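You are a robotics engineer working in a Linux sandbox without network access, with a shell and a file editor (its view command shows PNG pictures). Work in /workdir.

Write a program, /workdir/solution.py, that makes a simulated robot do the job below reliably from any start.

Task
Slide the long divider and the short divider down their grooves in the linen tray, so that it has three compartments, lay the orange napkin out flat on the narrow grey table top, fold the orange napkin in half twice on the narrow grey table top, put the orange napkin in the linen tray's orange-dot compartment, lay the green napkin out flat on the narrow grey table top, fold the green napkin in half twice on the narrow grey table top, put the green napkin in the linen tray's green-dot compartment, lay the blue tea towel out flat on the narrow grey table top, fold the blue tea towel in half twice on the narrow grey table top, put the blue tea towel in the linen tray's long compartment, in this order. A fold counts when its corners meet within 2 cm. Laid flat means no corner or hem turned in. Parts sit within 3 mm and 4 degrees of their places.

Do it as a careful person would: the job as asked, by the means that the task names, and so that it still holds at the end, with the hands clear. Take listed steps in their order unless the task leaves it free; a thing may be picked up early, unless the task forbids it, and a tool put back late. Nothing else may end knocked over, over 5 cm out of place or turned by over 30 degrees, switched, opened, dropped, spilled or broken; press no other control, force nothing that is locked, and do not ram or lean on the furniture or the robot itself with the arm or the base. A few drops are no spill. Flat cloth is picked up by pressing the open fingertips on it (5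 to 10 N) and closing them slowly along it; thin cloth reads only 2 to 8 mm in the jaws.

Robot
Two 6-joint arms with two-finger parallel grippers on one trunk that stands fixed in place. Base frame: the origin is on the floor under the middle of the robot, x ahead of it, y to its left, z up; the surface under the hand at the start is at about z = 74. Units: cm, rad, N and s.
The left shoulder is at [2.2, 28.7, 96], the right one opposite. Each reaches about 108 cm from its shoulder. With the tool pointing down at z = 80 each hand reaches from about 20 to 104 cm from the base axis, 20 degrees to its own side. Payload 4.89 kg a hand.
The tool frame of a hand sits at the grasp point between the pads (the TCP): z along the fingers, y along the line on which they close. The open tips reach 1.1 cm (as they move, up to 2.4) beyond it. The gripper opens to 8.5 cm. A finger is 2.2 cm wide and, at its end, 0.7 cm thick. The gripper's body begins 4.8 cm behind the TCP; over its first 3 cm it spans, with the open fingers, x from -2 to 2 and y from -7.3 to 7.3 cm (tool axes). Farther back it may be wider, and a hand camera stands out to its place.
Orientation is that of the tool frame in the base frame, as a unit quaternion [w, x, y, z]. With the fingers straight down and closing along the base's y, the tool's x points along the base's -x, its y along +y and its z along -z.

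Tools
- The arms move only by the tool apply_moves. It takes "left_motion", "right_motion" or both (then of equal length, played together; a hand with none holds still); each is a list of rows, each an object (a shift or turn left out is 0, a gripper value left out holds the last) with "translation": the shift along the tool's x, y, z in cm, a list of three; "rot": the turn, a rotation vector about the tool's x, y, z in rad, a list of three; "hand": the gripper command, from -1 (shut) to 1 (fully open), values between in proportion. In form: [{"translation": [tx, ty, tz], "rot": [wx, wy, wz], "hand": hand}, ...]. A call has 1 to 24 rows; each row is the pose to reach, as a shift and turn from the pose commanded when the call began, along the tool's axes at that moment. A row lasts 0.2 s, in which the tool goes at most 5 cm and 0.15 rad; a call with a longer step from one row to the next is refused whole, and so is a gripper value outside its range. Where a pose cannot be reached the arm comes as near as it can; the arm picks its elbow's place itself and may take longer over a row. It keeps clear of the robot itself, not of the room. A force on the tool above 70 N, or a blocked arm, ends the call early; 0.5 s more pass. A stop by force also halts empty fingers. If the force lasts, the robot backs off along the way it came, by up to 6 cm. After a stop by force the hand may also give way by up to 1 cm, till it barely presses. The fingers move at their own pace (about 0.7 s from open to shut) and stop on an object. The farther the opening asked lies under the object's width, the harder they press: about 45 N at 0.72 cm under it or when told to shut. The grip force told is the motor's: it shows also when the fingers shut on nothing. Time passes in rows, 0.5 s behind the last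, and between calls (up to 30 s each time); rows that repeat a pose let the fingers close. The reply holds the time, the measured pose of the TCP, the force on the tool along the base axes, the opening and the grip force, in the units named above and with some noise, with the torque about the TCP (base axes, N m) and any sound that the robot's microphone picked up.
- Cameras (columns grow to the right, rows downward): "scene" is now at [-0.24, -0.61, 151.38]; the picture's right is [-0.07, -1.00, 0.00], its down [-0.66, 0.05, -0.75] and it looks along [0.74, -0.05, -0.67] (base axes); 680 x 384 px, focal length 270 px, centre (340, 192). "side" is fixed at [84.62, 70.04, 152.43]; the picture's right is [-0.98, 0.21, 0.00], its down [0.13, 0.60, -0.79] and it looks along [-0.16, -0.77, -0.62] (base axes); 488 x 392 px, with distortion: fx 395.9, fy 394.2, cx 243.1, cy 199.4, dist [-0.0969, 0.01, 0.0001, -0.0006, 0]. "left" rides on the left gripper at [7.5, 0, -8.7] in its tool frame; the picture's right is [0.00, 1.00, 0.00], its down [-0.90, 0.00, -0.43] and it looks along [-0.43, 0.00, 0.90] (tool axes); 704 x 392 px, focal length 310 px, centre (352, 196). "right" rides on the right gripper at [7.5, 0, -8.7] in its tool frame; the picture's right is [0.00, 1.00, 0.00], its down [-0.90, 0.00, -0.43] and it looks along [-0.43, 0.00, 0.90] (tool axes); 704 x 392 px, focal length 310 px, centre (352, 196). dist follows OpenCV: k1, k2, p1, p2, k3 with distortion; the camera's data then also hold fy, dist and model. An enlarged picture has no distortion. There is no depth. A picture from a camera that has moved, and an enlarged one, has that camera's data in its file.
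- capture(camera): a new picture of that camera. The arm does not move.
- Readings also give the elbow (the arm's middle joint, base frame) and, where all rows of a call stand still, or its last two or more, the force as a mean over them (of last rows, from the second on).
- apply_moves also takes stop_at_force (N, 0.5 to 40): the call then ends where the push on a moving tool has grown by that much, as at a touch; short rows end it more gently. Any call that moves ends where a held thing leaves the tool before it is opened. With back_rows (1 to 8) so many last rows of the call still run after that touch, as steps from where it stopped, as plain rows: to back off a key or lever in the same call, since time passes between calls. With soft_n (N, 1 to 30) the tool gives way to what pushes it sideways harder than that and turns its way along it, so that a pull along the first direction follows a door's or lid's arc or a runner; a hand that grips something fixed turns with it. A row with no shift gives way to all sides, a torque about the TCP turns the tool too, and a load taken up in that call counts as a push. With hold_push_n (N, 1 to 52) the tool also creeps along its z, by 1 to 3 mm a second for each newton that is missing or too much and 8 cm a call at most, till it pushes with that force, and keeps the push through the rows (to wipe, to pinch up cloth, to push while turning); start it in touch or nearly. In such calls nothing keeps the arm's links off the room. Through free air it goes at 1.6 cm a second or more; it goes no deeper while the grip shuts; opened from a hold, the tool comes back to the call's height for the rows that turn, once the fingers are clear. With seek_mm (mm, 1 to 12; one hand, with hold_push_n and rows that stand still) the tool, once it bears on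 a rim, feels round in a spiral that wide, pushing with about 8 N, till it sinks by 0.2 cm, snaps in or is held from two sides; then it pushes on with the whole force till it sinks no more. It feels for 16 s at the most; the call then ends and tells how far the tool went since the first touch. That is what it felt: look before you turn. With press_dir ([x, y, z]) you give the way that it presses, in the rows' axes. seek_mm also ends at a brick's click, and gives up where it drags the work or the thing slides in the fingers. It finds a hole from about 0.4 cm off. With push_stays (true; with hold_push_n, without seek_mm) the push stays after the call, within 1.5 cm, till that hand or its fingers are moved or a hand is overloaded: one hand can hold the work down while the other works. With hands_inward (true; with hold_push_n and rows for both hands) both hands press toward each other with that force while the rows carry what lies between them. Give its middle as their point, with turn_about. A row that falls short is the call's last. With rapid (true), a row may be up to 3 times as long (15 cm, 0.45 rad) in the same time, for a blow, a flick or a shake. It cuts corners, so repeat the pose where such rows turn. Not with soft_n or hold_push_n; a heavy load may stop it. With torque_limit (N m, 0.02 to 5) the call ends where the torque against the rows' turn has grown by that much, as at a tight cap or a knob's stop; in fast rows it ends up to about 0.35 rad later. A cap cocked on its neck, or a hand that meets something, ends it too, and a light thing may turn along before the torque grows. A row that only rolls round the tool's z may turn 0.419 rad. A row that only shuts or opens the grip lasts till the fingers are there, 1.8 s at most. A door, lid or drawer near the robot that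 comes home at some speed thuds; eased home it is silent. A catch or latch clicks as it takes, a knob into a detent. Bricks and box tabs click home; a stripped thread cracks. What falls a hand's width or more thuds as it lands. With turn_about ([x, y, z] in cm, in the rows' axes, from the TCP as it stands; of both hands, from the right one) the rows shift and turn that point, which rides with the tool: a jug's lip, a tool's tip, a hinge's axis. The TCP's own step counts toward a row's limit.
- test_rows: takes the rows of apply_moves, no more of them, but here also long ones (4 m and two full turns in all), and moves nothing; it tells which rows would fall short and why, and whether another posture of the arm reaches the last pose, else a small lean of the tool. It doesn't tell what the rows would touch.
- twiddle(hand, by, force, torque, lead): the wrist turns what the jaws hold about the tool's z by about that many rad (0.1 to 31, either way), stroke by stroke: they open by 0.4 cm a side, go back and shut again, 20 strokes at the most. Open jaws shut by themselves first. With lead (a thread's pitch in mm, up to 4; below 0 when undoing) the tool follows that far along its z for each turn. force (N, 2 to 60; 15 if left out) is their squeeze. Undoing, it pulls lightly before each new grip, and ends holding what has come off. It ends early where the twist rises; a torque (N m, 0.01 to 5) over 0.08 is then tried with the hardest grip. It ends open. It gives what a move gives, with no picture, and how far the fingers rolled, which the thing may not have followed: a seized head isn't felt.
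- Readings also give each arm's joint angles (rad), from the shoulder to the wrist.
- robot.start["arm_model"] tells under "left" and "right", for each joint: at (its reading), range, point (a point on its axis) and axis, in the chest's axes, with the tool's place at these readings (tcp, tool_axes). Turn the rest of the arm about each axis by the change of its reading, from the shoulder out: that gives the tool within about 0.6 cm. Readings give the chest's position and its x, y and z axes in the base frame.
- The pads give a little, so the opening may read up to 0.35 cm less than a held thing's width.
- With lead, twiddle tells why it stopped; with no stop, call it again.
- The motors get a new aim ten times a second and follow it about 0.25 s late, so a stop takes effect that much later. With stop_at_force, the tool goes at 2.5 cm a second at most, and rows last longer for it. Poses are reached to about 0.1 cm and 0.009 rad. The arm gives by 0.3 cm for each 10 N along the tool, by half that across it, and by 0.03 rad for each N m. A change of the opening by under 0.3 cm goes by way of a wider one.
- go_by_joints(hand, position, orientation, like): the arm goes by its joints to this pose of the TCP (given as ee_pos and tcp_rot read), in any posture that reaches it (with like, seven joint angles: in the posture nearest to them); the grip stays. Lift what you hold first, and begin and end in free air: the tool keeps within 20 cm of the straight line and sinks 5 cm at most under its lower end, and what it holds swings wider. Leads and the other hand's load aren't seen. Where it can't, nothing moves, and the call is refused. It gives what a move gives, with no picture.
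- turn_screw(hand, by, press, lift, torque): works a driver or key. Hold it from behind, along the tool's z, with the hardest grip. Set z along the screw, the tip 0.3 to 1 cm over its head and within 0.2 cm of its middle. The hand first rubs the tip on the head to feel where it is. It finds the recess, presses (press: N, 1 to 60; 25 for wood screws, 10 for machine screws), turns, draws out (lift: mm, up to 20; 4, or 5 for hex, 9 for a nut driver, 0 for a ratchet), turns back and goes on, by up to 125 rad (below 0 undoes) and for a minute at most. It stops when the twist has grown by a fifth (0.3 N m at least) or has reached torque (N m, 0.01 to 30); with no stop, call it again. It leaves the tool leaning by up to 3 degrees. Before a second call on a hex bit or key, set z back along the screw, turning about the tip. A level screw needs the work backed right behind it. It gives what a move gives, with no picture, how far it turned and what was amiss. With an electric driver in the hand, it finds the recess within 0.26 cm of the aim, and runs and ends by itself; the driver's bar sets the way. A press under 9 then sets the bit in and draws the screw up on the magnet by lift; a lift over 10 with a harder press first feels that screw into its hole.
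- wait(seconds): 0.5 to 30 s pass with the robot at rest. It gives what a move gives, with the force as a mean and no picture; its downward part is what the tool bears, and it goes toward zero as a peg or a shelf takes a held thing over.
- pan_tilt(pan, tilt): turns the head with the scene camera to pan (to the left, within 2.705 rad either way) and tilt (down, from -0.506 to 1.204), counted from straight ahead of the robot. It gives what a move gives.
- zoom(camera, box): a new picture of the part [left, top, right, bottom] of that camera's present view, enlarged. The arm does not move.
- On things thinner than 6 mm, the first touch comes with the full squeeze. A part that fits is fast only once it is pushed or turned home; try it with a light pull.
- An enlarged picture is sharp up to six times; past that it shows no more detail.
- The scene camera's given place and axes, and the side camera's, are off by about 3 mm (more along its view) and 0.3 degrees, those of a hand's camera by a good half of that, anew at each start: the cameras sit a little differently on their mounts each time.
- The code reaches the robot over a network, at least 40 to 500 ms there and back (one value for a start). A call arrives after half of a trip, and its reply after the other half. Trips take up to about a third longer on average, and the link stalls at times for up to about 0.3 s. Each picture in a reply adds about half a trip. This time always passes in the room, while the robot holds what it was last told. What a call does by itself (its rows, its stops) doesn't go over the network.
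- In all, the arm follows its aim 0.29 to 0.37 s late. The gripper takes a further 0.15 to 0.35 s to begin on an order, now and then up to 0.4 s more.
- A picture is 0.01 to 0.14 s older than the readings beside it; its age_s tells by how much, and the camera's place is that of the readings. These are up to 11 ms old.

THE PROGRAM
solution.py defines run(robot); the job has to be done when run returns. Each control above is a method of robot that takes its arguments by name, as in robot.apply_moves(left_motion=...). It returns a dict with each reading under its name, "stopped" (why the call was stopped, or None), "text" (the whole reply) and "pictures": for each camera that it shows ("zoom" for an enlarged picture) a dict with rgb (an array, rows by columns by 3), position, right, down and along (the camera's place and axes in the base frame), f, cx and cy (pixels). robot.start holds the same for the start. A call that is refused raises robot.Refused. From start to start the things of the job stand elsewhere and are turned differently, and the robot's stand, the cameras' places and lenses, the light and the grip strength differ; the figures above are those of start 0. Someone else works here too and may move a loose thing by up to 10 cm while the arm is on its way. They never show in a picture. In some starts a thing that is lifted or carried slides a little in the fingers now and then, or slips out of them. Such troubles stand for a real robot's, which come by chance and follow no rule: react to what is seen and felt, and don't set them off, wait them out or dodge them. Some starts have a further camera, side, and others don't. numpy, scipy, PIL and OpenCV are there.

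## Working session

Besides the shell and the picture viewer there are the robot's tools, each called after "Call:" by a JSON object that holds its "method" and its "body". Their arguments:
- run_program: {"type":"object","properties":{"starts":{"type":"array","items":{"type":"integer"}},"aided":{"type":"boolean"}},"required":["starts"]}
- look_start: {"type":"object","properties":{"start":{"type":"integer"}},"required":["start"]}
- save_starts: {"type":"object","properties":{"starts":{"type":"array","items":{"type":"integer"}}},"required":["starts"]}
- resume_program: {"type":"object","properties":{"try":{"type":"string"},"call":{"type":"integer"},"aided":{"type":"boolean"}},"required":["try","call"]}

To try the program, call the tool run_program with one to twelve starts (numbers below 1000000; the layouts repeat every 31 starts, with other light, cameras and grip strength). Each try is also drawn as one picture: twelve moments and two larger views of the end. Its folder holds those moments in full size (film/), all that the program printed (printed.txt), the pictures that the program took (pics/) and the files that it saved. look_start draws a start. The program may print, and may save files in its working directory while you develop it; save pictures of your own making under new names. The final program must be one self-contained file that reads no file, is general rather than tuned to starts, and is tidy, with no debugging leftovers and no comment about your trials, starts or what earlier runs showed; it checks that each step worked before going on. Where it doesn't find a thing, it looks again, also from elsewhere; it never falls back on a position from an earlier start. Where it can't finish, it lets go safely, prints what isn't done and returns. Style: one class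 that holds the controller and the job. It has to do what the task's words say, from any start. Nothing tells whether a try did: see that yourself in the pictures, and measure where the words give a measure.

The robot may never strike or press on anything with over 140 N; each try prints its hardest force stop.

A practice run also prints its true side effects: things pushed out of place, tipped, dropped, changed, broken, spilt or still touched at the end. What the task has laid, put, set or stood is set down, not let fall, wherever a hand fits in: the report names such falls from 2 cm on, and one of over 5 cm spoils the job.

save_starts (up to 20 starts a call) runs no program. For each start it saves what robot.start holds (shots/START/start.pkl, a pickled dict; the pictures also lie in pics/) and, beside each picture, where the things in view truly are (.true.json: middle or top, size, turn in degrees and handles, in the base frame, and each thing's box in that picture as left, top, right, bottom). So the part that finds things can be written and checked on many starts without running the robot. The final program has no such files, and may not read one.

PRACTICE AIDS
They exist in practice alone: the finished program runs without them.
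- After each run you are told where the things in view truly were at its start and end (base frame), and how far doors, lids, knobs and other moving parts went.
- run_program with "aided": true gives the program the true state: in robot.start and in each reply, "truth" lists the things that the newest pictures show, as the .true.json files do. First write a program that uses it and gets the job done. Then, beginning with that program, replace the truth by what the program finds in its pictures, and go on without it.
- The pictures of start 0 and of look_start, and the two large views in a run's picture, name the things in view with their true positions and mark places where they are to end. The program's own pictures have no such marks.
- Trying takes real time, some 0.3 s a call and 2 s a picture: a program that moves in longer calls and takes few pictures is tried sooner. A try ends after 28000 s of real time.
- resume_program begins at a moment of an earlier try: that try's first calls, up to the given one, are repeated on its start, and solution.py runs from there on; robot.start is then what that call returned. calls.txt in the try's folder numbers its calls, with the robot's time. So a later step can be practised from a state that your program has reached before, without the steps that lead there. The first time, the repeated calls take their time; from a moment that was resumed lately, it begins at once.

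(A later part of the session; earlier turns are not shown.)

```bash
cd /workdir; cat src/c_rigid.py src/e6.py src/e8.py
```

```text
    # ------------------------------------------------------------ the tray

    def survey(self, shift=0.0):
        """Views of the whole table from both hands."""
        self.rise(92, *HANDS)
        self.move(left=[(self.viewpoint("left", (82, 5 + shift), 50, 0, 0.38), OPEN)],
                  right=[(self.viewpoint("right", (82, -55 + shift), 52, 0, 0.38), OPEN)])
        return [self.look(hand) for hand in HANDS]

    def locate_tray(self, view):
        """Updates the tray's place from a view. Returns whether the tray is there."""
        if self.tray is not None:
            place, _, fitting = fit_box([view], self.tray, TRAY_SIZE, TABLE_Z, TRAY_RIM_Z, (0.8, 0.3))
            if fitting > 0.6:
                self.tray = place
                return True
        place, score = match_rectangle(colour_map([view], "wood", TRAY_RIM_Z), TRAY_SIZE, 0.7, 0.06)
        options = [place + [0, 0, k * np.pi / 2] for k in range(4)]
        if self.tray is None:
            spot = rectangle(1.5, 1.5)
            place = max(options, key=lambda option: sum(
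                view.share(colour, at_height(placed(option, dot + spot), TRAY_FLOOR_Z))
                for colour, dot in DOTS.items()))
        else:
            place = min(options, key=lambda option: abs(wrap(option[2] - self.tray[2])))
        if score < 0.55:
            return False
        self.tray = fit_box([view], place, TRAY_SIZE, TABLE_Z, TRAY_RIM_Z, (1.5, 0.6, 0.3))[0]
        return True

    def measure_tray(self, overview):
        """Fits the tray in views from several sides, which also calibrates the right camera."""
        if not self.locate_tray(overview):
            raise Trouble("the tray is not in sight")
        outward = arm_bearing("right", self.tray)
        views = [overview] + [self.look_at("right", self.tray, 40, outward + turn, 0.36)
                              for turn in (-1.4, 1.4)]
        mount = self.mount["right"].copy()
        self.tray, _, fitting = fit_box(views, self.tray, TRAY_SIZE, TABLE_Z, TRAY_RIM_Z,
                                        (1.5, 0.6, 0.3), mount=mount)
        self.note("tray", self.tray, fitting, mount[:3], np.degrees(mount[3:]))
        if fitting < 0.6:
            raise Trouble("the views of the tray disagree")
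        self.mount["right"] = mount
        overview.correct(mount)

    # ------------------------------------------------------------ the dividers

    def spot_divider(self, divider, views):
        """The rough place of a divider that stands outside the tray."""
        image = colour_map(views, "brown", STAND_FLOOR_Z + DIVIDER_HEIGHT)
        image[beyond(self.tray, TRAY_SIZE, MAP) < 0.5] = 0
        place, score = match_rectangle(image, divider.size, 0.9, 0.025)
        self.note("spot", place, score)
        if score < 0.6:
            raise Trouble(f"the {divider.name} is not in sight")
        return place

    def measure_divider(self, divider, place):
        """The exact place of a divider (with any ribs toward its -x), its top's height, and the view."""
        z = STAND_FLOOR_Z + DIVIDER_HEIGHT - DIVIDER_CHAMFER
        for height in (29, 33, 26):
            view = self.look_at("right", place, height, handy_yaw("right", place, place[2], np.pi), 0.0)
            found, size, fitting = fit_box([view], place, divider.size, z, z, (1.5, 1.5, 0.5, 0.25), 0.5)
            found, size[1] = centre_between_ends(view, found, size[1], z)
            top = view.position[2] - (view.position[2] - z) * divider.size[1] / size[1] + DIVIDER_CHAMFER
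            self.note("divider", found, size, fitting, top)
            foot = min((TABLE_Z, STAND_FLOOR_Z), key=lambda level: abs(level + DIVIDER_HEIGHT - top))
            if fitting < 0.5 or not abs(foot + DIVIDER_HEIGHT - top) < 0.4 or size[0] < 0.3:
                place = self.spot_divider(divider, [view])
                continue
            lines = [at_height(placed(found, np.linspace([x, -1.3], [x, 1.3], 21)), top) for x in (-0.65, 0.65)]
            contrasts = [np.ptp(view.sample(view.value, view.project(line))) for line in lines]
            return found + [0, 0, np.pi * np.argmax(contrasts)], foot + DIVIDER_HEIGHT, view
        raise Trouble(f"the {divider.name} cannot be made out")

    @staticmethod
    def clear_spot(view, place, offsets, width):
        """Of these offsets along a thing, the first with the least cloth where the fingers go."""
        footprint = np.stack(np.meshgrid(np.linspace(-width, width, 9), np.linspace(-2, 2, 9)), -1)
        footprint = footprint[abs(footprint[..., 0]) > 0.5]
        return min(offsets, key=lambda offset: round(20 * sum(
            view.share(colour, at_height(placed(place, footprint + [0, offset]), TABLE_Z + 2))
            for colour in ("orange", "green", "blue"))))

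    @staticmethod
    def carrying_yaws(hand, start, goal, period):
        """The hand's yaws for taking a long thing across its width at one place and setting it down
        at another. The thing looks the same when turned by `period`."""
        options = []
        for half_turns in (-1, 0, 1):
            first = handy_yaw(hand, start, start[2] + np.pi / 2, np.pi) + half_turns * np.pi
            second = handy_yaw(hand, goal, first + goal[2] - start[2], period)
            rolls = abs(first - arm_bearing(hand, start)), abs(second - arm_bearing(hand, goal))
            options.append((max(rolls), first, second))
        return min(options)[1:]

    def fit_divider(self, divider, views):
        place, top, view = self.measure_divider(divider, self.spot_divider(divider, views))
        offsets = (2.4, -2.4, 4, -4, 6, -6) if divider.ribbed else (0, 2, -2, 4, -4, 5.5, -5.5)
        hold = (0, self.clear_spot(view, place, offsets, 2.0))
        seat = compose(self.tray, divider.seat)
        first, second = self.carrying_yaws("right", place, seat, np.pi * (1 + divider.ribbed))
        seat[2] = place[2] + second - first
        take = pose(placed(place, hold), top - DIVIDER_GRIP, first)
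        self.move(right=[(shifted(take, dz=6), 2.6), shifted(take, dz=3)])
        if self.feel("right", take, 6):
            raise Trouble(f"the fingers met the {divider.name}")
        self.grip("right")
        held = self.where("right")
        along = heading(place[2] + np.pi / 2)
        hold, pitch = (0, (held[:2] - place[:2]) @ along), held[4:] @ along
        home = pose(placed(seat, hold), TRAY_FLOOR_Z + DIVIDER_HEIGHT + held[2] - top, second,
                    pitch * heading(seat[2] + np.pi / 2))
        self.move(right=[shifted(held, dz=2)], speed=8)
        self.move(right=[shifted(take, dz=13), shifted(home, dz=13), shifted(home, dz=5.0)])
        self.show("above", "right")
        for depth, speed in ((3.3, 0.7), (0.4, 1.8)):
            goal = self.where("right")
            goal[2] = home[2] + depth
            self.play(self.plan({"right": [goal]}, speed), soft_n=1)
            self.note("down", self.where("right") - home, self.force("right"))
        for _ in range(3):
            self.feel("right", shifted(self.where("right"), dz=-1.6), 12)
            self.note("home", self.where("right") - home, self.force("right"))
            if self.where("right")[2] < home[2] + 0.35:
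                break
            self.play({"right": ([self.where("right")] * 6, [None] * 6)}, hold_push_n=18, seek_mm=4)
            self.note("seek", self.where("right") - home, self.readings["text"][:300])
        self.set_gap(2.6, "right")
        self.rise(90, "right")
        view = self.look_at("right", self.tray, 48, 0, 0.36)
        self.note("tray", self.locate_tray(view), self.tray)

    # ------------------------------------------------------------ the stand

    def locate_stand(self, views):
        image = colour_map(views, "wood", TABLE_Z + 0.9)
        image[beyond(self.tray, TRAY_SIZE, MAP) < 2] = 0
        place, score = match_rectangle(image, STAND_SIZE, 0.4, 0.04)
        self.note("stand", place, score)
        if score < 0.5:
            raise Trouble("the stand is not in sight")
        return place

    def carry_stand(self, place, goal, floor):
        view = self.look_at("right", place, 30, 0, 0.15)
        place = self.locate_stand([view])
        hold = (0, self.clear_spot(view, place, (4.6, -4.6, 0), 5.0))
        first, second = self.carrying_yaws("right", place, goal, np.pi)
        goal = np.append(goal[:2], place[2] + second - first)
        take = pose(placed(place, hold), TABLE_Z - 0.1, first)
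        put = pose(placed(goal, hold), floor - 0.1, second)
        self.move(right=[shifted(take, dz=8), shifted(take, dz=2.2)])
        self.feel("right", take, 6)
        self.grip("right")
        self.show("gripped", "right")
        self.move(right=[shifted(take, dz=9), shifted(put, dz=9), shifted(put, dz=1.2)])
        self.show("carried", "right")
        self.feel("right", shifted(put, dz=-0.5), 3)
        self.show("put", "right")
        self.set_gap(7, "right")
        self.rise(88, "right")
        return place
ORDER=[0,1,2,3,4,8,10,13,14,16,17,9]
def fold_test(b,cloth,shape,y,v):
    place,size=shape.box(); K=shape.corners()   # far-left, near-left, near-right, far-right
    b.note('FOLD',place,size,b.corners(cloth.name))
    diag=v%2
    grasps={};routes={}
    for hand,far,near in (('left',K[0],K[1]),('right',K[3],K[2])):
        s=SIDE[hand]; ax=heading(place[2]); ay=heading(place[2]+np.pi/2)*s
        out=place[2]+s*np.pi/4*diag
        a=far-(ax*0.85+ay*0.85 if diag else ax*1.2+ay*1.5)
        e=near+ax*2.0+((a-far)@ay)*ay
        yaw=handy_yaw(hand,a,out+np.pi/2,np.pi)
        if not diag: yaw=-s*np.pi/2+place[2]
        else: yaw=-s*np.pi/4+place[2]
        grasps[hand]=within_reach(hand,pose(a,TABLE_Z,yaw)); r=norm(a-e)/2
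        routes[hand]=[pose(a+(e-a)*(1-np.cos(t))/2,TABLE_Z+0.8*r*np.sin(t)+1.2*t/np.pi,yaw-s*diag*t/2) for t in np.linspace(0,np.pi,7)[1:]]
    b.pinch(grasps,b.pinch_gap)
    b.move(speed=12,**routes); b.show('folded',*HANDS); b.note(b.corners(cloth.name))
    b.tag='fold1held'; b.peek([*place[:2],76],17); b.peek(0,0,'left')
    b.set_gap(3,*HANDS)
    b.tag='fold1'; shape=b.view_cloth(cloth,y); b.note('FOLD1',*shape.box(),b.corners(cloth.name))
    place,size=shape.box(); K=shape.corners(); ay=heading(place[2]+np.pi/2)
    a=(K[2]+K[3])/2+ay*1.4; e=(K[0]+K[1])/2-ay*2.4; r=norm(a-e)/2
    b.move(left=[shifted(REST['left'],dy=12)])
    b.pinch({'right':pose(a,TABLE_Z,place[2])},5)
    b.move(speed=12,right=[pose(a+(e-a)*(1-np.cos(t))/2,TABLE_Z+0.8*r*np.sin(t)+1.6*t/np.pi,place[2]) for t in np.linspace(0,np.pi,7)[1:]])
    b.tag='fold2held'; b.peek([*place[:2],76],17); b.note(b.corners(cloth.name))
    b.set_gap(3,'right')
    b.tag='fold2'; shape=b.view_cloth(cloth,y); b.note('FOLD2',*shape.box(),b.corners(cloth.name))
    place,size=shape.box(); K=shape.corners(); ay=heading(place[2]+np.pi/2)
    a=(K[2]+K[3])/2+ay*1.6 if v%4<2 else place[:2]
    b.move(left=[shifted(REST['left'],dy=12)])
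    b.pinch({'right':pose(a,TABLE_Z,place[2])},6)
    b.move(right=[pose(a,TABLE_Z+size[1]+4,place[2])],speed=14)
    b.tag='packet'; b.peek([*a,84],14); b.note(b.corners(cloth.name))
    d=(size[1]+2)*(v%4<2)
    b.move(right=[pose(a-ay*d*0.2,TABLE_Z+size[1]-2,place[2]),pose(a-ay*d,TABLE_Z+1.5,place[2])],speed=10)
    b.set_gap(3,'right')
    b.tag='put'; shape=b.view_cloth(cloth,y); b.note('PUT',*shape.box(),b.corners(cloth.name))
def run(robot):
    b=Dev(robot)
    n=ORDER.index(b.layout) if b.layout in ORDER else 0
    cloth=CLOTHS[n%3]; v=n//3
    b.inset=1.2; b.pinch_gap=4; b.slant=np.pi/4; b.hang=32 if n%3<2 else 42; b.pull=3; b.pull_speed=1.6; b.unpinch=v%2
    b.note('variant',cloth.name,v)
    try:
        views=b.survey()
        b.move(left=[REST['left']])
        b.measure_tray(views[1])
        for d in DIVIDERS:
            b.fit_divider(d,views)
            b.note('TRUTH',[(b.T[n]['centre'],b.T[n]['yaw'],b.T[n]['tilt']) for n in ('linen tray',d.name)])
            views=[b.look_at('right',(75,-20),45,0,0.25)]
        b.carry_stand(b.locate_stand(views),compose(b.tray,(8,0,0)),TRAY_FLOOR_Z)
        views=b.survey()
        sh={c.colour:Shape(views,c.colour) for c in CLOTHS}
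        end=sh['green'].outline[:,1].max()
        if cloth.colour!='orange':
            b.move_heap('right',sh['orange'],placed(b.tray,DOTS['orange']),TRAY_FLOOR_Z)
        if cloth.colour!='blue':
            b.move_heap('left',sh['blue'],(95,end-7)); y=end-42 if cloth.colour=='orange' else end-38
        else:
            b.move(left=[shifted(REST['left'],dy=12)])
            b.move_heap('right',sh['green'],placed(b.tray,DOTS['green']),TRAY_FLOOR_Z); y=min(0,end-30)
        at=sh[cloth.colour].centre[1]
        for it in range(6):
            b.tag='state'; shape=b.view_cloth(cloth,at); at=y; b.tag=''
            K=b.corners(cloth.name); place,size=shape.box()
            b.note('STATE',it,shape.area,size,shape.corner_gaps(),K)
            if shape.area>0.93*size.prod() and shape.corner_gaps().max()<2.2 and size.min()>24 and (size[1]>size[0]-3):
                fold_test(b,cloth,shape,y,v); break
            if it==5: break
            tips=shape.tips()
            d=norm(np.array([t.xy for t in tips])[:,None]-K[:,:2]); who=d.argmin(1); true=d.min(1)<1.6
            b.note('tips',[(t.xy,t.angles,int(w) if ok else -1) for t,w,ok in zip(tips,who,true)])
            pairs=[]
            for i,j in combinations(range(len(tips)),2):
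                dist=norm(tips[i].xy-tips[j].xy)
                sc=2*(int(true[i])+int(true[j]))-0.5*(tips[i].angles[1]+tips[j].angles[1])+dist/25
                if true[i] and true[j]:
                    if (who[i]-who[j])%2==0: continue
                    sc+=1
                elif v>=2: continue
                if dist>12: pairs.append((sc,i,j))
            for sc,i,j in sorted(pairs,reverse=True)[:12]:
                plan=b.plan_spread((tips[i],tips[j]),shape,cloth,y)
                if plan:
                    b.note('spread',i,j,int(true[i]),int(true[j]),plan[1]); b.spread(*plan,cloth); break
            else:
                i=max(range(len(tips)),key=lambda i:2*true[i]-tips[i].angles[1])
                b.note('drag',i,int(true[i])); b.drag_out(tips[i],cloth,y)
    except Exception:
        b.note(traceback.format_exc())
import os
rng=np.random.default_rng(int.from_bytes(os.urandom(4),'little'))
def tip_rise(gap): return 5.68-np.sqrt(32.66-(gap/2-0.6)**2)
def pinch2(b,grasps,gaps,push,style):
    b.move(**{h:[(shifted(g,dz=5),gaps[h]),shifted(g,dz=0.6-tip_rise(gaps[h])+norm(g[4:])*gaps[h]/2)] for h,g in grasps.items()})
    t=b.readings['clock']; top=max(gaps.values())
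    n={0:int(top/1.45),1:1}.get(style,0)
    s=b.play({h:([b.where(h)]*(5+n),[gaps[h]]*5+list(np.linspace(gaps[h],0,n+1)[1:])) for h in grasps},hold_push_n=push)
    if style>1:
        b.show('pressed',*grasps)
        n=1 if style==2 else int(top/0.75)
        tr={}
        for h in grasps:
            gs=list(np.linspace(gaps[h],0,n+1)[1:]); w=heading(b.where(h)[3])*0.12*(style==3)
            tr[h]=([shifted(b.where(h),*(w*(k%2)),dz=0.75*(tip_rise(gaps[h])-tip_rise(g))) for k,g in enumerate(gs)],gs)
            tr[h][0].append(tr[h][0][-1]); tr[h][1].append(0)
        s=b.play(tr)
    if s or max(b.gap(h) for h in grasps)>1.5: b.set_gap(0,*grasps)
    b.took=b.readings['clock']-t
    b.show(f"pinch {b.took:.1f}",*grasps)
def pinch_retry(self,grasps,gap,push=7):
    pinch2(self,grasps,{h:gap for h in grasps},push,1)
    for k in range(3):
        bad=[h for h in grasps if self.gap(h)<0.09]
        if not bad: break
        self.set_gap(gap,*bad)
        for h in bad: grasps[h]=shifted(grasps[h],*(unit(self.mid-grasps[h][:2])*0.7))
        pinch2(self,{h:grasps[h] for h in bad},{h:gap+1.5 for h in bad},push,k%2)
    if min(self.gap(h) for h in grasps)<0.09: raise Trouble('missed')
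Dev.pinch=pinch_retry
def heap(b,hand,c,goal):
    g=within_reach(hand,pose(c,TABLE_Z+0.3,arm_bearing(hand,np.array(c))))
    b.move(**{hand:[(shifted(g,dz=10),6),shifted(g,dz=1.5)]}); b.feel(hand,g,5); b.set_gap(0,hand)
    put=pose(goal,TABLE_Z+14,arm_bearing(hand,np.array(goal)))
    b.move(**{hand:[shifted(g,dz=24),shifted(put,dz=10),put,(put,6),shifted(put,dz=8)]})
def state(b,h):
    n=b.readings; return dict(gap=n[h+'_finger_gap'],gf=n[h+'_grip_force'],F=b.force(h).tolist(),at=b.where(h).round(2).tolist())
def run(robot):
    b=Dev(robot)
    cloth=CLOTHS[1]
    b.inset=2.2; b.pinch_gap=5.5; b.slant=np.pi/4; b.hang=32; b.pull=2.5; b.pull_speed=2.5; b.unpinch=0; b.max_width=28
    out=open('tests.jsonl','w')
    try:
        tray=np.array(b.T['linen tray']['centre'][:2]); C={c.colour:np.array(b.T[c.name]['centre'][:2]) for c in CLOTHS}
        b.move(left=[shifted(REST['left'],dy=12)])
        heap(b,'right',C['blue'],tray); y=16
        at=C[cloth.colour][1]; flat=False
        for it in range(5):
            b.tag='state'; shape=b.view_cloth(cloth,at); at=y; b.tag=''; b.mid=shape.centre
            K=b.corners(cloth.name); place,size=shape.box()
            b.note('STATE',it,shape.area,size,shape.corner_gaps(),K)
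            if shape.area>600 and size.min()>24: flat=True; break
            if time.time()-b.t0>600: break
            tips=shape.tips()
            d=norm(np.array([t.xy for t in tips])[:,None]-K[:,:2]); who=d.argmin(1); true=d.min(1)<1.6
            pairs=[]
            for i,j in combinations(range(len(tips)),2):
                dist=norm(tips[i].xy-tips[j].xy)
                sc=2*(int(true[i])+int(true[j]))-0.5*(tips[i].angles[1]+tips[j].angles[1])+dist/25
                if true[i] and true[j]:
                    if (who[i]-who[j])%2==0: continue
                    sc+=1
                if dist>12: pairs.append((sc+rng.normal()*0.3,i,j))
            for sc,i,j in sorted(pairs,reverse=True)[:12]:
                plan=b.plan_spread((tips[i],tips[j]),shape,cloth,y)
                if plan:
                    b.note('spread',i,j,int(true[i]),int(true[j]),plan[1])
                    try: b.spread(*plan,cloth)
                    except Trouble as e: b.note('TROUBLE',e); b.set_gap(5,*HANDS)
                    break
        cyc=0; first=0 if K[:,0].min()>66 else 1
        while flat and time.time()-b.t0<850:
            cyc+=1
            K=b.corners(cloth.name); mid=K[:,:2].mean(0); o=np.argsort(K[:,0]); far=(cyc+first)%2==0; pair=o[2:] if far else o[:2]
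            pair=pair[np.argsort(-K[pair,1])]
            style=int(rng.choice([0,0,1,1,2,2,3])); push=int(rng.choice([5,9])); rel=int(rng.integers(3))
            R={}; grasps={}; gaps={}
            for h,i in zip(HANDS,pair):
                e=[unit(K[(i+1)%4,:2]-K[i,:2]),unit(K[i-1,:2]-K[i,:2])]; inward=unit(e[0]+e[1])
                e.sort(key=lambda v:abs(v[0]))
                kind=str(rng.choice(['sym','sym','ey','ex','bis'])); on=int(rng.integers(2)); g=gaps[h]=float(rng.choice([4.5,6,7.5]))
                if kind=='sym': spot=K[i,:2]+inward*(2.3+on); jaw=bearing(inward)+np.pi/2
                elif kind=='bis': spot=K[i,:2]+inward*(g/2-1+2.2*on); jaw=bearing(inward)
                else:
                    u,v=e if kind=='ey' else e[::-1]
                    spot=K[i,:2]+u*(g/2-1.0+1.7*on)+v*1.3; jaw=bearing(u)
                grasps[h]=within_reach(h,pose(spot,TABLE_Z,handy_yaw(h,spot,jaw-np.pi/2,np.pi)))
                R[h]=dict(cyc=cyc,hand=h,i=int(i),kind=kind,on=on,open=g,style=style,push=push,rel=rel,K0=K[i].tolist(),inward=inward.tolist(),lean=float(norm(grasps[h][4:])),sides=[float(norm(K[(i+1)%4]-K[i])),float(norm(K[i-1]-K[i]))])
            def rec(tag):
                K=b.corners(cloth.name)
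                for h in HANDS: R[h][tag]=dict(state(b,h),K=K[R[h]['i']].tolist())
            try:
                b.note('TEST',cyc,style,push,rel,[(R[h]['kind'],R[h]['on'],R[h]['open']) for h in HANDS])
                pinch2(b,grasps,gaps,push,style); rec('pinch')
                dx=(-1 if far else 1)
                s1=b.play(b.plan({h:[shifted(grasps[h],dx=dx,dz=5)] for h in HANDS},12)); rec('lift')
                b.tag=f'lift{cyc}'; b.peek(0,0,'left')
                both=min(b.gap(h) for h in HANDS)>0.07
                s2=b.play(b.plan({h:[shifted(grasps[h],dx=dx,dy=2*SIDE[h],dz=5)] for h in HANDS},2.5),stop_at_force=5) if both else 'no'; rec('pull')
                dx=(np.clip(94-K[pair,0].mean(),0,6) if far else 0) if both else 0
                back={h:shifted(grasps[h],dx=dx) for h in HANDS}
                b.play(b.plan({h:[shifted(back[h],dz=2),shifted(back[h],dz=0.5)] for h in HANDS},12)); rec('down')
                if rel:
                    n=1 if rel==1 else 3
                    b.play({h:([b.where(h)]*(3+n),[None]*3+list(np.linspace(0,gaps[h],n+1)[1:])) for h in HANDS},hold_push_n=3)
                else: b.play({h:([b.where(h)],[gaps[h]]) for h in HANDS})
                rec('opened')
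                b.move(**{h:[shifted(back[h],dz=9)] for h in HANDS}); rec('after')
                b.tag=f'after{cyc}'; b.peek(0,0,'left'); b.peek(0,0,'right')
                for h in HANDS: R[h].update(s1=s1,s2=s2,p=b.np,took=b.took,dx=dx); print(json.dumps(R[h]),file=out,flush=True)
            except Trouble as e:
                b.note('TROUBLE',e); b.set_gap(5,*HANDS); b.rise(84,*HANDS)
    except Exception:
        b.note(traceback.format_exc())
```

```bash
cd /workdir; cat /tmp/a.py; ls runs/013_start14 | head -80; cat dev/mont.py
```

```text
import json,glob,numpy as np
R=[]
for f in sorted(glob.glob('runs/013*/tests.jsonl')):
    for l in open(f):
        r=json.loads(l); r['run']=f.split('/')[1][9:]; R.append(r)
for r in sorted(R,key=lambda r:(r['kind'],r['on'],r['open'])):
    p,l,u,a=r['pinch'],r['lift'],r['pull'],r['after']
    print(f"{r['run']:>3} c{r['cyc']} {r['hand'][0]} i{r['i']} {r['kind']:3} {r['on']} g{r['open']} st{r['style']} F{r['push']} z0 {r['K0'][2]} s{min(r['sides']):.1f} ln{r['lean']:.1f} t{r['took']:4.1f} | gap {p['gap']:.2f} gf {p['gf']:4.1f} F{p['F'][2]:4.1f} z{p['at'][2]:.1f}| {l['gap']:.2f} {l['gf']:4.1f} Kz {l['K'][2]:.1f} | pull {abs(u['F'][1]):.1f} {u['gap']:.2f} | rel{r['rel']} z {a['K'][2]:.1f} d {np.hypot(a['K'][0]-r['K0'][0]-r['dx'],a['K'][1]-r['K0'][1]):.1f}")
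calls.txt
film
film.png
log.txt
p001_left_state.json
p001_left_state.png
p002_right_state.json
p002_right_state.png
p003_left_pinched.json
p003_left_pinched.png
p004_sceneZ_taut.json
p004_sceneZ_taut.png
p005_left_state.json
p005_left_state.png
p006_right_state.json
p006_right_state.png
p007_left_pinched.json
p007_left_pinched.png
p008_sceneZ_taut.json
p008_sceneZ_taut.png
p009_left_state.json
p009_left_state.png
p010_right_state.json
p010_right_state.png
p011_left_lift1.json
p011_left_lift1.png
p012_left_after1.json
p012_left_after1.png
p013_right_after1.json
p013_right_after1.png
p014_left_lift2.json
p014_left_lift2.png
p015_left_after2.json
p015_left_after2.png
p016_right_after2.json
p016_right_after2.png
p017_left_lift3.json
p017_left_lift3.png
p018_left_after3.json
p018_left_after3.png
p019_right_after3.json
p019_right_after3.png
p020_left_lift4.json
p020_left_lift4.png
p021_left_after4.json
p021_left_after4.png
p022_right_after4.json
p022_right_after4.png
p023_left_lift5.json
p023_left_lift5.png
p024_left_after5.json
p024_left_after5.png
p025_right_after5.json
p025_right_after5.png
pics
printed.txt
solution.py
tests.jsonl
import sys,cv2,numpy as np
def mont(files,out,cols,scale=1.0,labels=None):
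    ims=[cv2.imread(f) if isinstance(f,str) else f for f in files]
    h=max(i.shape[0] for i in ims); w=max(i.shape[1] for i in ims)
    rows=(len(ims)+cols-1)//cols
    M=np.zeros((rows*h,cols*w,3),np.uint8)
    for k,i in enumerate(ims):
        i=i.copy()
        if labels: cv2.putText(i,str(labels[k]),(5,22),0,0.7,(0,0,255),2)
        M[k//cols*h:k//cols*h+i.shape[0],k%cols*w:k%cols*w+i.shape[1]]=i
    if scale!=1: M=cv2.resize(M,None,fx=scale,fy=scale,interpolation=cv2.INTER_AREA)
    cv2.imwrite(out,M)
if __name__=='__main__':
    mont(sys.argv[4:],sys.argv[1],int(sys.argv[2]),float(sys.argv[3]),[f.split('/')[-1][:-4] for f in sys.argv[4:]])
```

View /workdir/start0/pics/000_scene.png

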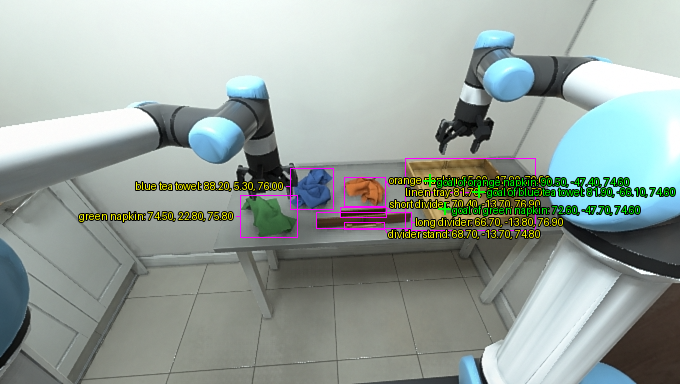

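```bash
cd /workdir; python3 /tmp/a.py | grep -E "^ 14 |^ 45 " | sort -k1,1n -k2,2; python3 dev/mont.py /tmp/m.png 3 0.75 runs/013_start14/p01[1-9]*.png runs/013_start14/p02[0-5]*.png
```

```text
 14 c1 l i0 ex  1 g7.5 st0 F5 z0 74.1 s23.7 ln0.0 t 5.9 | gap 0.22 gf 30.9 F 6.3 z74.1| 0.22 30.9 Kz 78.7 | pull 0.3 0.22 | rel2 z 74.1 d 1.0
 14 c1 r i3 sym 0 g4.5 st0 F5 z0 74.1 s25.5 ln0.1 t 5.9 | gap 0.00 gf 24.6 F 4.4 z74.2| 0.00 24.3 Kz 74.1 | pull 0.2 0.00 | rel2 z 74.1 d 4.0
 14 c2 l i1 bis 0 g4.5 st3 F9 z0 74.1 s21.3 ln0.0 t 4.5 | gap 0.21 gf 28.9 F10.6 z74.1| 0.21 29.0 Kz 78.8 | pull 4.0 0.21 | rel2 z 75.2 d 6.2
 14 c2 r i2 ex  0 g4.5 st3 F9 z0 74.1 s21.3 ln0.0 t 4.5 | gap 0.22 gf 29.4 F11.6 z74.1| 0.22 29.3 Kz 78.3 | pull 4.1 0.22 | rel2 z 74.1 d 0.9
 14 c3 l i0 ey  1 g4.5 st0 F9 z0 74.1 s19.0 ln0.0 t 8.9 | gap 0.43 gf  4.9 F 8.9 z74.1| 0.40  3.7 Kz 78.4 | pull 4.2 0.28 | rel0 z 74.6 d 1.0
 14 c3 r i3 bis 1 g4.5 st0 F9 z0 74.1 s23.6 ln0.1 t 8.9 | gap 0.21 gf 30.7 F 8.6 z74.2| 0.21 30.8 Kz 75.7 | pull 5.2 0.21 | rel0 z 74.1 d 1.3
 14 c4 l i1 sym 1 g6.0 st1 F9 z0 74.1 s22.8 ln0.0 t 4.2 | gap 0.20 gf 30.4 F 9.5 z74.2| 0.18 30.9 Kz 78.3 | pull 10.1 0.18 | rel0 z 74.1 d 5.7
 14 c4 r i2 ey  1 g4.5 st1 F9 z0 74.1 s25.7 ln0.0 t 4.2 | gap 0.18 gf 30.4 F 8.6 z74.2| 0.18 30.6 Kz 76.9 | pull 8.7 0.18 | rel0 z 74.1 d 1.0
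 14 c5 l i0 bis 1 g4.5 st1 F5 z0 74.1 s24.0 ln0.0 t 6.8 | gap 0.18 gf  6.9 F 4.7 z74.1| 0.14  6.0 Kz 76.0 | pull 0.5 0.14 | rel2 z 74.8 d 1.5
 14 c5 r i3 ex  0 g4.5 st1 F5 z0 74.1 s25.4 ln0.4 t 6.8 | gap 0.00 gf 24.3 F 3.7 z74.3| 0.00 24.6 Kz 74.2 | pull 0.3 0.00 | rel2 z 74.2 d 2.2
 45 c1 l i0 ex  0 g6.0 st3 F9 z0 74.1 s24.4 ln0.0 t 5.0 | gap 1.32 gf 26.6 F12.6 z74.2| 1.32 26.7 Kz 79.5 | pull 0.4 1.32 | rel0 z 74.9 d 2.5
 45 c1 r i3 bis 0 g4.5 st3 F9 z0 74.1 s24.4 ln0.2 t 5.0 | gap 0.12 gf 29.0 F10.4 z74.3| 0.12 28.3 Kz 77.1 | pull 0.1 0.09 | rel0 z 74.1 d 0.5
 45 c10 l i1 sym 1 g4.5 st1 F9 z0 74.4 s20.4 ln0.0 t 3.4 | gap 0.01 gf 24.1 F 8.6 z74.2| 0.01 24.3 Kz 74.1 | pull 0.1 0.01 | rel1 z 74.1 d 2.3
 45 c10 r i2 ey  1 g6.0 st1 F9 z0 74.1 s20.4 ln0.0 t 3.4 | gap 1.00 gf 28.1 F 9.8 z74.2| 0.30  6.1 Kz 77.8 | pull 0.2 0.30 | rel1 z 74.4 d 0.5
 45 c2 l i1 sym 1 g4.5 st0 F9 z0 74.3 s20.0 ln0.0 t 3.8 | gap 0.00 gf 20.1 F 9.2 z74.1| 0.00 20.5 Kz 74.9 | pull 0.7 0.00 | rel2 z 74.6 d 0.8
 45 c2 r i2 ex  1 g4.5 st0 F9 z0 75.3 s20.0 ln0.0 t 3.8 | gap 0.21 gf 30.0 F 8.5 z74.1| 0.21 30.0 Kz 74.2 | pull 0.1 0.21 | rel2 z 74.1 d 1.2
 45 c3 l i0 sym 0 g7.5 st0 F9 z0 75.2 s23.4 ln0.0 t 5.4 | gap 0.28 gf 29.5 F10.1 z74.0| 0.28 30.0 Kz 81.5 | pull 0.1 0.28 | rel2 z 75.7 d 1.9
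 45 c3 r i3 sym 0 g4.5 st0 F9 z0 74.1 s25.9 ln0.3 t 5.4 | gap 0.00 gf 23.9 F 6.6 z74.3| 0.00 24.2 Kz 74.1 | pull 0.9 0.00 | rel2 z 74.1 d 1.8
 45 c4 l i1 ey  1 g4.5 st1 F9 z0 74.3 s20.7 ln0.0 t 3.9 | gap 0.03 gf 24.5 F 8.9 z74.1| 0.03 24.5 Kz 74.1 | pull 0.3 0.03 | rel0 z 74.1 d 5.9
 45 c4 r i2 sym 0 g4.5 st1 F9 z0 74.1 s20.7 ln0.0 t 3.9 | gap 0.23 gf 29.4 F 8.9 z74.1| 0.23 29.9 Kz 79.7 | pull 0.3 0.23 | rel0 z 75.3 d 0.5
 45 c5 l i0 sym 1 g7.5 st1 F5 z0 75.6 s20.4 ln0.0 t 3.8 | gap 0.29 gf 29.6 F 6.2 z74.0| 0.29 29.7 Kz 81.4 | pull 0.7 0.29 | rel1 z 75.1 d 1.3
 45 c5 r i3 sym 1 g7.5 st1 F5 z0 74.1 s25.8 ln0.3 t 3.8 | gap 0.00 gf 22.5 F 3.3 z74.2| 0.00 22.7 Kz 74.1 | pull 0.2 0.00 | rel1 z 74.1 d 0.9
 45 c6 l i1 sym 1 g4.5 st0 F5 z0 74.1 s20.2 ln0.0 t 8.8 | gap 0.21 gf  3.6 F 4.6 z74.2| 0.21  3.2 Kz 74.5 | pull 1.5 0.21 | rel1 z 74.5 d 2.2
 45 c6 r i2 sym 0 g6.0 st0 F5 z0 74.4 s20.2 ln0.0 t 8.8 | gap 0.23 gf 11.5 F 5.0 z74.1| 0.23 11.1 Kz 78.7 | pull 1.1 0.23 | rel1 z 74.1 d 2.4
 45 c7 l i0 ey  1 g7.5 st2 F9 z0 74.8 s24.4 ln0.0 t 5.6 | gap 0.35 gf  7.9 F15.4 z74.1| 0.25  5.2 Kz 76.8 | pull 0.2 0.25 | rel0 z 74.2 d 1.2
 45 c7 r i3 sym 0 g6.0 st2 F9 z0 74.1 s26.4 ln0.3 t 5.6 | gap 0.01 gf 24.6 F 0.4 z74.6| 0.01 23.9 Kz 74.1 | pull 0.0 0.01 | rel0 z 74.1 d 5.8
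 45 c8 l i1 sym 1 g4.5 st3 F9 z0 74.8 s19.8 ln0.0 t 5.2 | gap 0.63 gf  3.3 F 9.9 z74.2| 0.00 16.0 Kz 74.5 | pull 0.4 0.00 | rel1 z 74.8 d 0.5
 45 c8 r i2 sym 0 g6.0 st3 F9 z0 74.1 s19.8 ln0.0 t 5.2 | gap 0.23 gf  5.9 F11.0 z74.1| 0.23  5.1 Kz 76.9 | pull 0.8 0.23 | rel1 z 74.1 d 2.0
 45 c9 l i0 sym 1 g7.5 st1 F9 z0 74.3 s25.8 ln0.0 t 6.8 | gap 0.39 gf  4.9 F 9.9 z74.1| 0.23 29.6 Kz 79.9 | pull 0.4 0.23 | rel1 z 75.2 d 1.9
 45 c9 r i3 sym 1 g4.5 st1 F9 z0 74.1 s26.6 ln0.4 t 6.8 | gap 0.01 gf 23.8 F 6.8 z74.3| 0.01 24.4 Kz 74.1 | pull 0.5 0.01 | rel1 z 74.1 d 3.1
```

View /tmp/m.png

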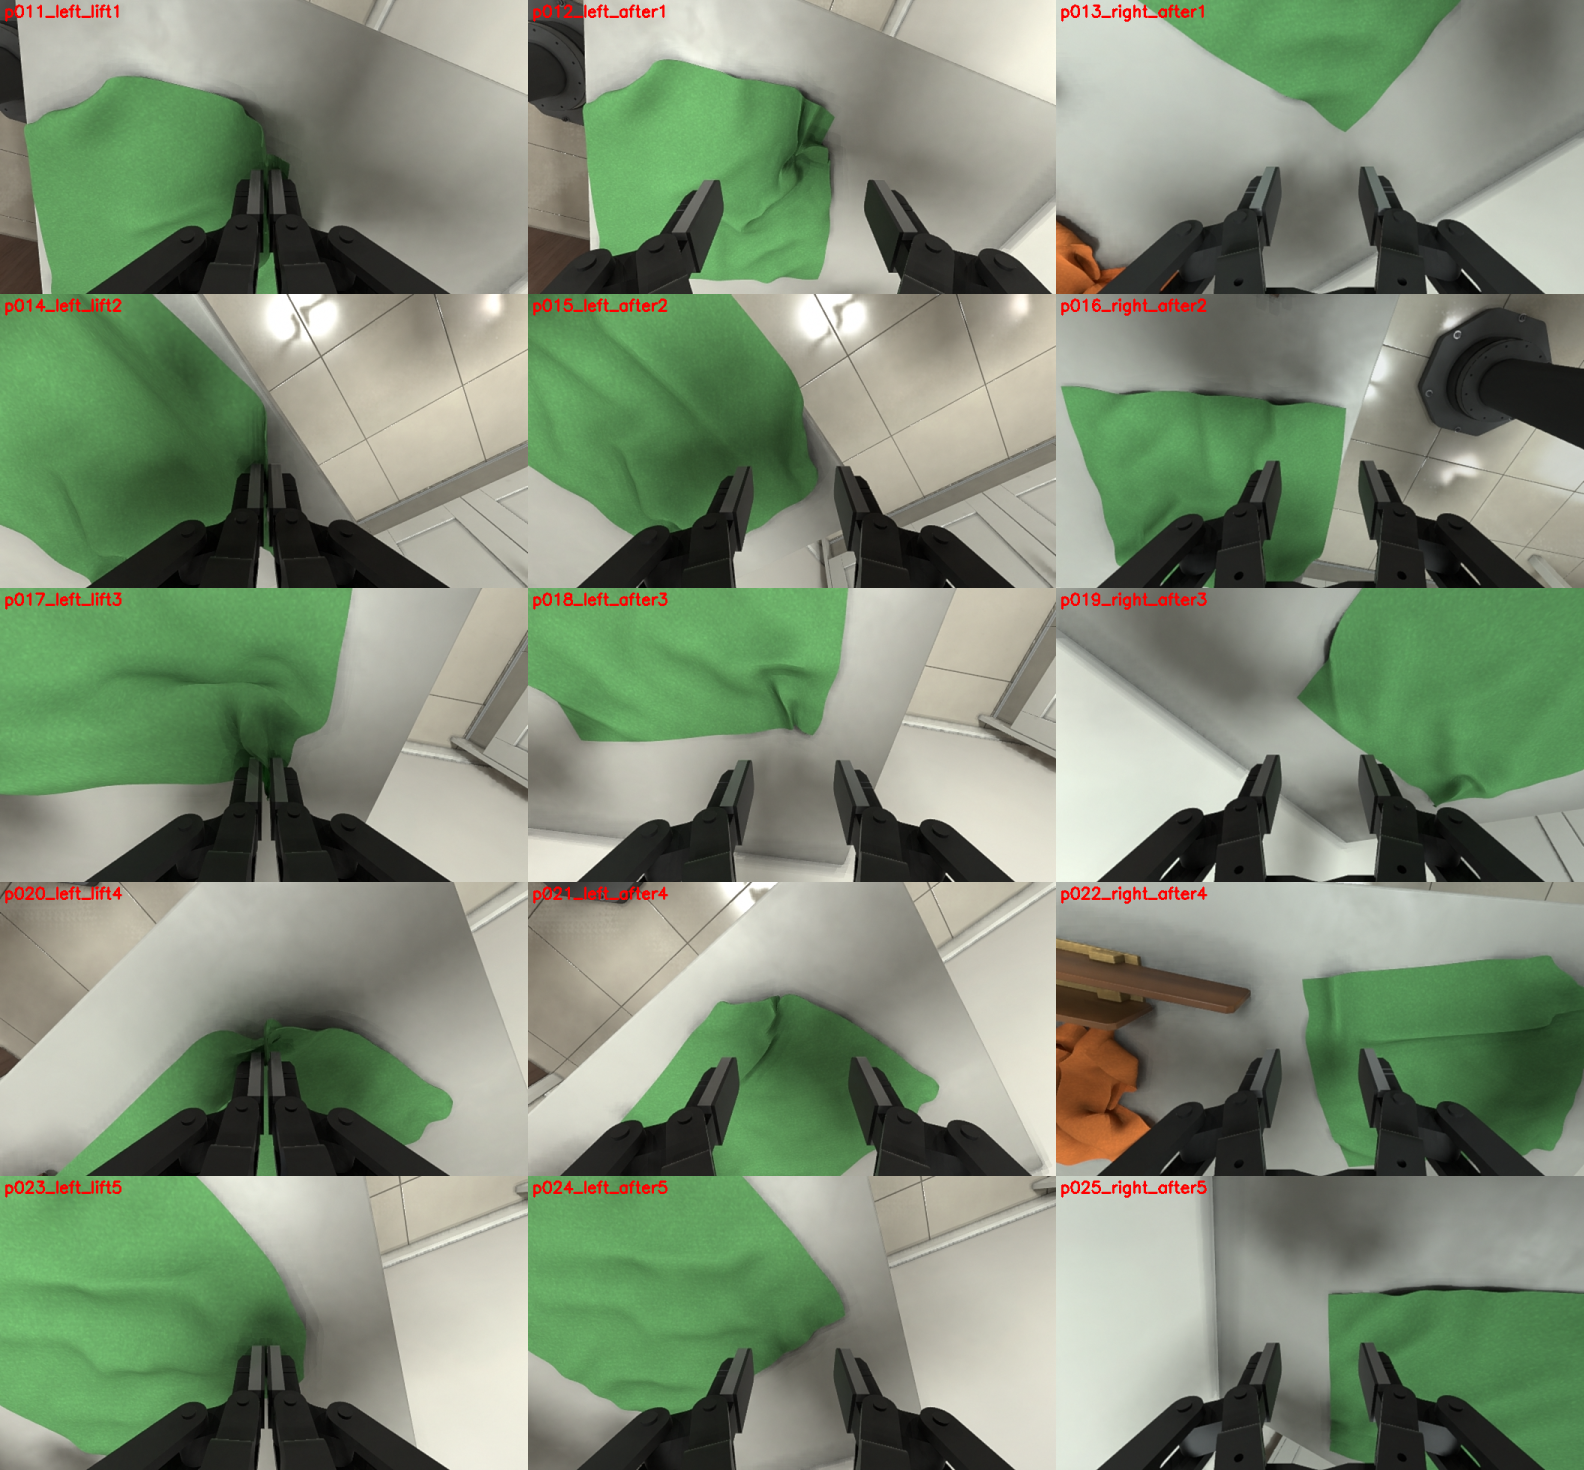

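```bash
cd /workdir; grep -H STATE runs/013*/log.txt runs/012*/log.txt runs/009*/log.txt | awk '{ for(i=1;i<=NF;i++) if($i=="STATE") a=$(i+2); if (a>600) print }' | cut -c1-330; head -30 runs/013_start14/calls.txt | cut -c1-200
```

```text
runs/013_start107/log.txt:  81.8   428 c34 p10 STATE 2 600.88 [24.64, 27.19] [3.99, 0.67, 1.63, 2.2] [[83.9, 33.6, 74.1], [78.0, 7.1, 74.1], [98.7, 2.1, 75.7], [104.0, 27.5, 74.4]]
runs/013_start14/log.txt: 101.0   585 c43 p10 STATE 2 657.19 [26.84, 27.18] [1.63, 5.39, 2.79, 1.48] [[81.9, 33.1, 74.1], [59.5, 25.3, 73.7], [61.2, 4.7, 75.1], [86.5, 8.0, 74.1]]
runs/013_start169/log.txt: 127.5   611 c47 p8 STATE 2 637.81 [27.0, 27.0] [2.36, 2.19, 0.5, 4.33] [[100.6, 26.9, 74.4], [75.5, 26.8, 74.6], [74.9, 1.2, 74.1], [100.8, 5.8, 74.1]]
runs/013_start200/log.txt:  49.7   298 c22 p6 STATE 1 674.56 [27.78, 26.76] [0.33, 6.16, 1.14, 1.99] [[86.3, 33.8, 74.3], [65.8, 31.5, 74.2], [61.1, 5.1, 75.2], [87.1, 7.1, 74.1]]
runs/013_start293/log.txt:  72.5   424 c34 p10 STATE 2 705.94 [27.19, 27.2] [1.22, 2.81, 0.97, 1.12] [[86.7, 31.3, 74.1], [61.3, 28.4, 74.1], [62.3, 2.8, 74.3], [88.4, 5.3, 74.1]]
runs/013_start324/log.txt:  97.0   554 c37 p10 STATE 2 696.94 [26.93, 27.25] [0.81, 3.78, 0.65, 1.3] [[87.8, 30.6, 74.1], [62.8, 27.7, 74.1], [60.9, 3.7, 74.8], [87.4, 3.9, 74.1]]
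runs/013_start45/log.txt:  47.8   304 c22 p6 STATE 1 623.19 [26.94, 25.83] [1.99, 4.71, 1.09, 1.78] [[83.6, 31.7, 74.1], [59.7, 24.2, 74.5], [61.7, 4.8, 75.5], [87.3, 7.6, 74.1]]
runs/012_start107/log.txt: 167.4   696 c27 p6 STATE 1 669.19 [27.0, 27.0] [0.32, 5.66, 1.49, 1.72] [[87.1, 35.0, 74.1], [66.4, 34.0, 74.1], [61.0, 7.7, 74.1], [85.8, 8.1, 74.1]]
runs/012_start14/log.txt: 165.6   666 c27 p6 STATE 1 615.31 [26.93, 25.99] [1.51, 4.92, 2.15, 2.15] [[85.0, 33.5, 75.0], [60.2, 27.9, 74.2], [61.5, 7.7, 74.1], [84.6, 7.1, 74.1]]
runs/012_start16/log.txt: 154.4   772 c45 p10 STATE 2 752.62 [28.34, 42.22] [12.95, 8.61, 6.6, 1.05] [[96.9, 23.5, 75.7], [77.8, -6.2, 74.1], [102.1, -21.1, 74.5], [101.8, 23.4, 74.1]]
runs/012_start17/log.txt:  99.2   503 c33 p6 STATE 1 765.31 [28.47, 45.69] [14.41, 7.49, 7.32, 0.67] [[101.0, 24.7, 74.3], [84.3, 13.0, 74.1], [77.2, -7.0, 74.6], [100.8, -23.0, 75.3]]
runs/012_start17/log.txt: 141.0   702 c46 p10 STATE 2 776.69 [28.84, 45.36] [16.41, 6.87, 6.02, 2.11] [[97.6, 24.4, 74.9], [77.1, -8.4, 74.5], [100.4, -23.7, 74.3], [100.9, 24.1, 74.1]]
runs/012_start31/log.txt:  73.4   334 c22 p6 STATE 1 643.31 [27.72, 26.47] [2.38, 4.73, 0.66, 2.12] [[84.2, 33.9, 74.9], [61.1, 28.3, 74.1], [60.8, 7.1, 75.1], [86.9, 8.3, 74.1]]
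runs/012_start45/log.txt: 170.9   669 c27 p6 STATE 1 655.5 [27.48, 26.49] [0.3, 5.69, 1.08, 2.76] [[87.4, 35.0, 74.1], [66.6, 34.0, 74.5], [61.3, 7.3, 74.1], [85.3, 8.0, 74.1]]
runs/012_start47/log.txt: 122.7   632 c33 p6 STATE 1 760.25 [29.35, 41.38] [16.32, 5.33, 4.95, 1.18] [[97.8, 24.1, 75.3], [76.7, -5.7, 74.1], [100.4, -22.1, 74.1], [101.5, 21.2, 75.4]]
runs/012_start47/log.txt: 161.2   852 c46 p10 STATE 2 832.06 [29.36, 42.39] [15.44, 4.41, 3.67, 1.64] [[94.2, 25.2, 74.3], [76.8, -8.7, 74.1], [102.7, -20.4, 75.5], [100.9, 22.5, 74.9]]
runs/012_start48/log.txt:  90.0   452 c32 p6 STATE 1 634.62 [22.28, 40.22] [2.48, 9.24, 4.02, 1.82] [[80.7, 9.9, 74.1], [79.1, -15.8, 74.1], [100.4, -18.6, 74.1], [100.9, 19.1, 74.1]]
runs/012_start48/log.txt: 139.5   560 c54 p10 STATE 2 633.94 [22.18, 40.22] [2.37, 9.25, 4.11, 1.66] [[80.7, 9.9, 74.1], [79.1, -15.8, 74.1], [100.4, -18.6, 74.1], [100.9, 19.1, 74.1]]
runs/012_start48/log.txt: 168.9   715 c67 p14 STATE 3 738.44 [27.04, 43.92] [2.48, 16.52, 8.53, 1.9] [[95.8, 19.2, 74.3], [75.4, -10.6, 74.1], [100.3, -21.2, 74.3], [101.0, 21.6, 74.9]]
runs/012_start48/log.txt: 218.0  1018 c80 p18 STATE 4 757.44 [28.23, 44.18] [15.47, 6.64, 4.33, 2.34] [[95.6, 21.7, 74.1], [74.7, -9.0, 74.1], [95.9, -23.0, 75.4], [101.7, 19.5, 74.6]]
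runs/012_start62/log.txt: 142.8   615 c26 p6 STATE 1 621.19 [26.76, 26.38] [0.43, 5.34, 3.62, 2.44] [[66.5, 33.6, 74.1], [62.8, 8.1, 76.2], [83.8, 6.6, 74.1], [87.3, 33.3, 74.2]]
runs/012_start62/log.txt: 187.1   702 c47 p10 STATE 2 619.94 [26.77, 26.38] [0.44, 5.3, 3.59, 2.55] [[66.5, 33.6, 74.1], [62.7, 8.2, 76.2], [83.8, 6.6, 74.1], [87.3, 33.3, 74.2]]
runs/012_start62/log.txt: 230.9   791 c68 p14 STATE 3 621.69 [26.82, 26.37] [0.46, 5.31, 3.6, 2.55] [[66.5, 33.6, 74.1], [62.7, 8.2, 76.2], [83.8, 6.6, 74.1], [87.3, 33.3, 74.2]]
runs/012_start62/log.txt: 275.0   886 c89 p18 STATE 4 620.25 [26.84, 26.38] [0.41, 5.27, 3.52, 2.61] [[66.5, 33.6, 74.1], [62.7, 8.2, 76.2], [83.8, 6.6, 74.1], [87.3, 33.3, 74.2]]
runs/012_start76/log.txt: 151.4   643 c28 p6 STATE 1 670.25 [27.6, 26.76] [0.41, 5.38, 2.13, 2.41] [[87.2, 34.5, 74.1], [66.4, 33.8, 74.5], [62.2, 7.4, 75.6], [85.5, 7.7, 74.1]]
runs/009_start0/log.txt: 172.7   390 c82 p19 STATE 1 690.69 [27.85, 27.49] [5.53, 0.7, 0.85, 0.76] [[80.7, 10.8, 74.1], [73.5, -15.6, 74.1], [99.8, -22.6, 74.9], [101.9, 1.6, 74.7]]
runs/009_start0/log.txt: 209.2   512 c99 p23 STATE 2 715.44 [27.61, 27.36] [1.82, 1.58, 1.56, 0.46] [[86.5, 5.4, 75.2], [62.5, 5.1, 74.1], [62.4, -21.1, 74.1], [89.3, -20.6, 74.8]]
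runs/009_start2/log.txt: 224.4   634 c95 p19 STATE 1 801.5 [27.66, 51.19] [1.82, 17.25, 13.52, 3.24] [[101.6, 25.2, 74.3], [83.0, 9.2, 74.1], [77.2, -8.6, 74.1], [102.3, -23.7, 75.0]]
runs/009_start4/log.txt: 289.7   921 c127 p27 STATE 3 697.88 [27.38, 27.05] [1.39, 0.86, 2.81, 1.51] [[61.7, 8.3, 76.0], [59.5, -16.1, 74.2], [85.4, -20.3, 74.1], [87.6, 6.0, 74.1]]
runs/009_start8/log.txt: 236.6   656 c98 p19 STATE 1 828.44 [29.77, 44.82] [16.75, 5.64, 4.34, 0.99] [[96.7, 27.4, 74.2], [76.7, -8.4, 74.5], [102.3, -22.3, 74.1], [101.9, 24.0, 76.0]]
runs/009_start8/log.txt: 279.1   861 c115 p23 STATE 2 831.31 [30.11, 45.55] [16.59, 6.59, 3.52, 1.19] [[95.0, 29.9, 74.2], [76.6, -8.9, 74.4], [103.7, -19.5, 74.2], [100.0, 25.4, 75.1]]
1 2.4 s apply_moves
2 6.2 s apply_moves
3 7.9 s apply_moves
4 10.9 s apply_moves
5 17.4 s apply_moves
6 18.4 s apply_moves
7 19.4 s apply_moves
8 23.9 s apply_moves
9 24.2 s capture
10 24.5 s capture
11 28.2 s apply_moves
12 35.0 s apply_moves
13 37.2 s apply_moves
14 38.6 s apply_moves
15 42.4 s apply_moves
16 44.7 s apply_moves
17 46.0 s apply_moves
18 49.0 s apply_moves
19 51.3 s apply_moves
20 53.2 s apply_moves
21 57.6 s apply_moves
22 57.8 s capture
23 62.3 s apply_moves
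24 63.7 s apply_moves
25 63.9 s zoom
26 68.5 s apply_moves
27 70.8 s apply_moves
28 72.4 s apply_moves
29 76.0 s apply_moves
30 76.2 s capture
```

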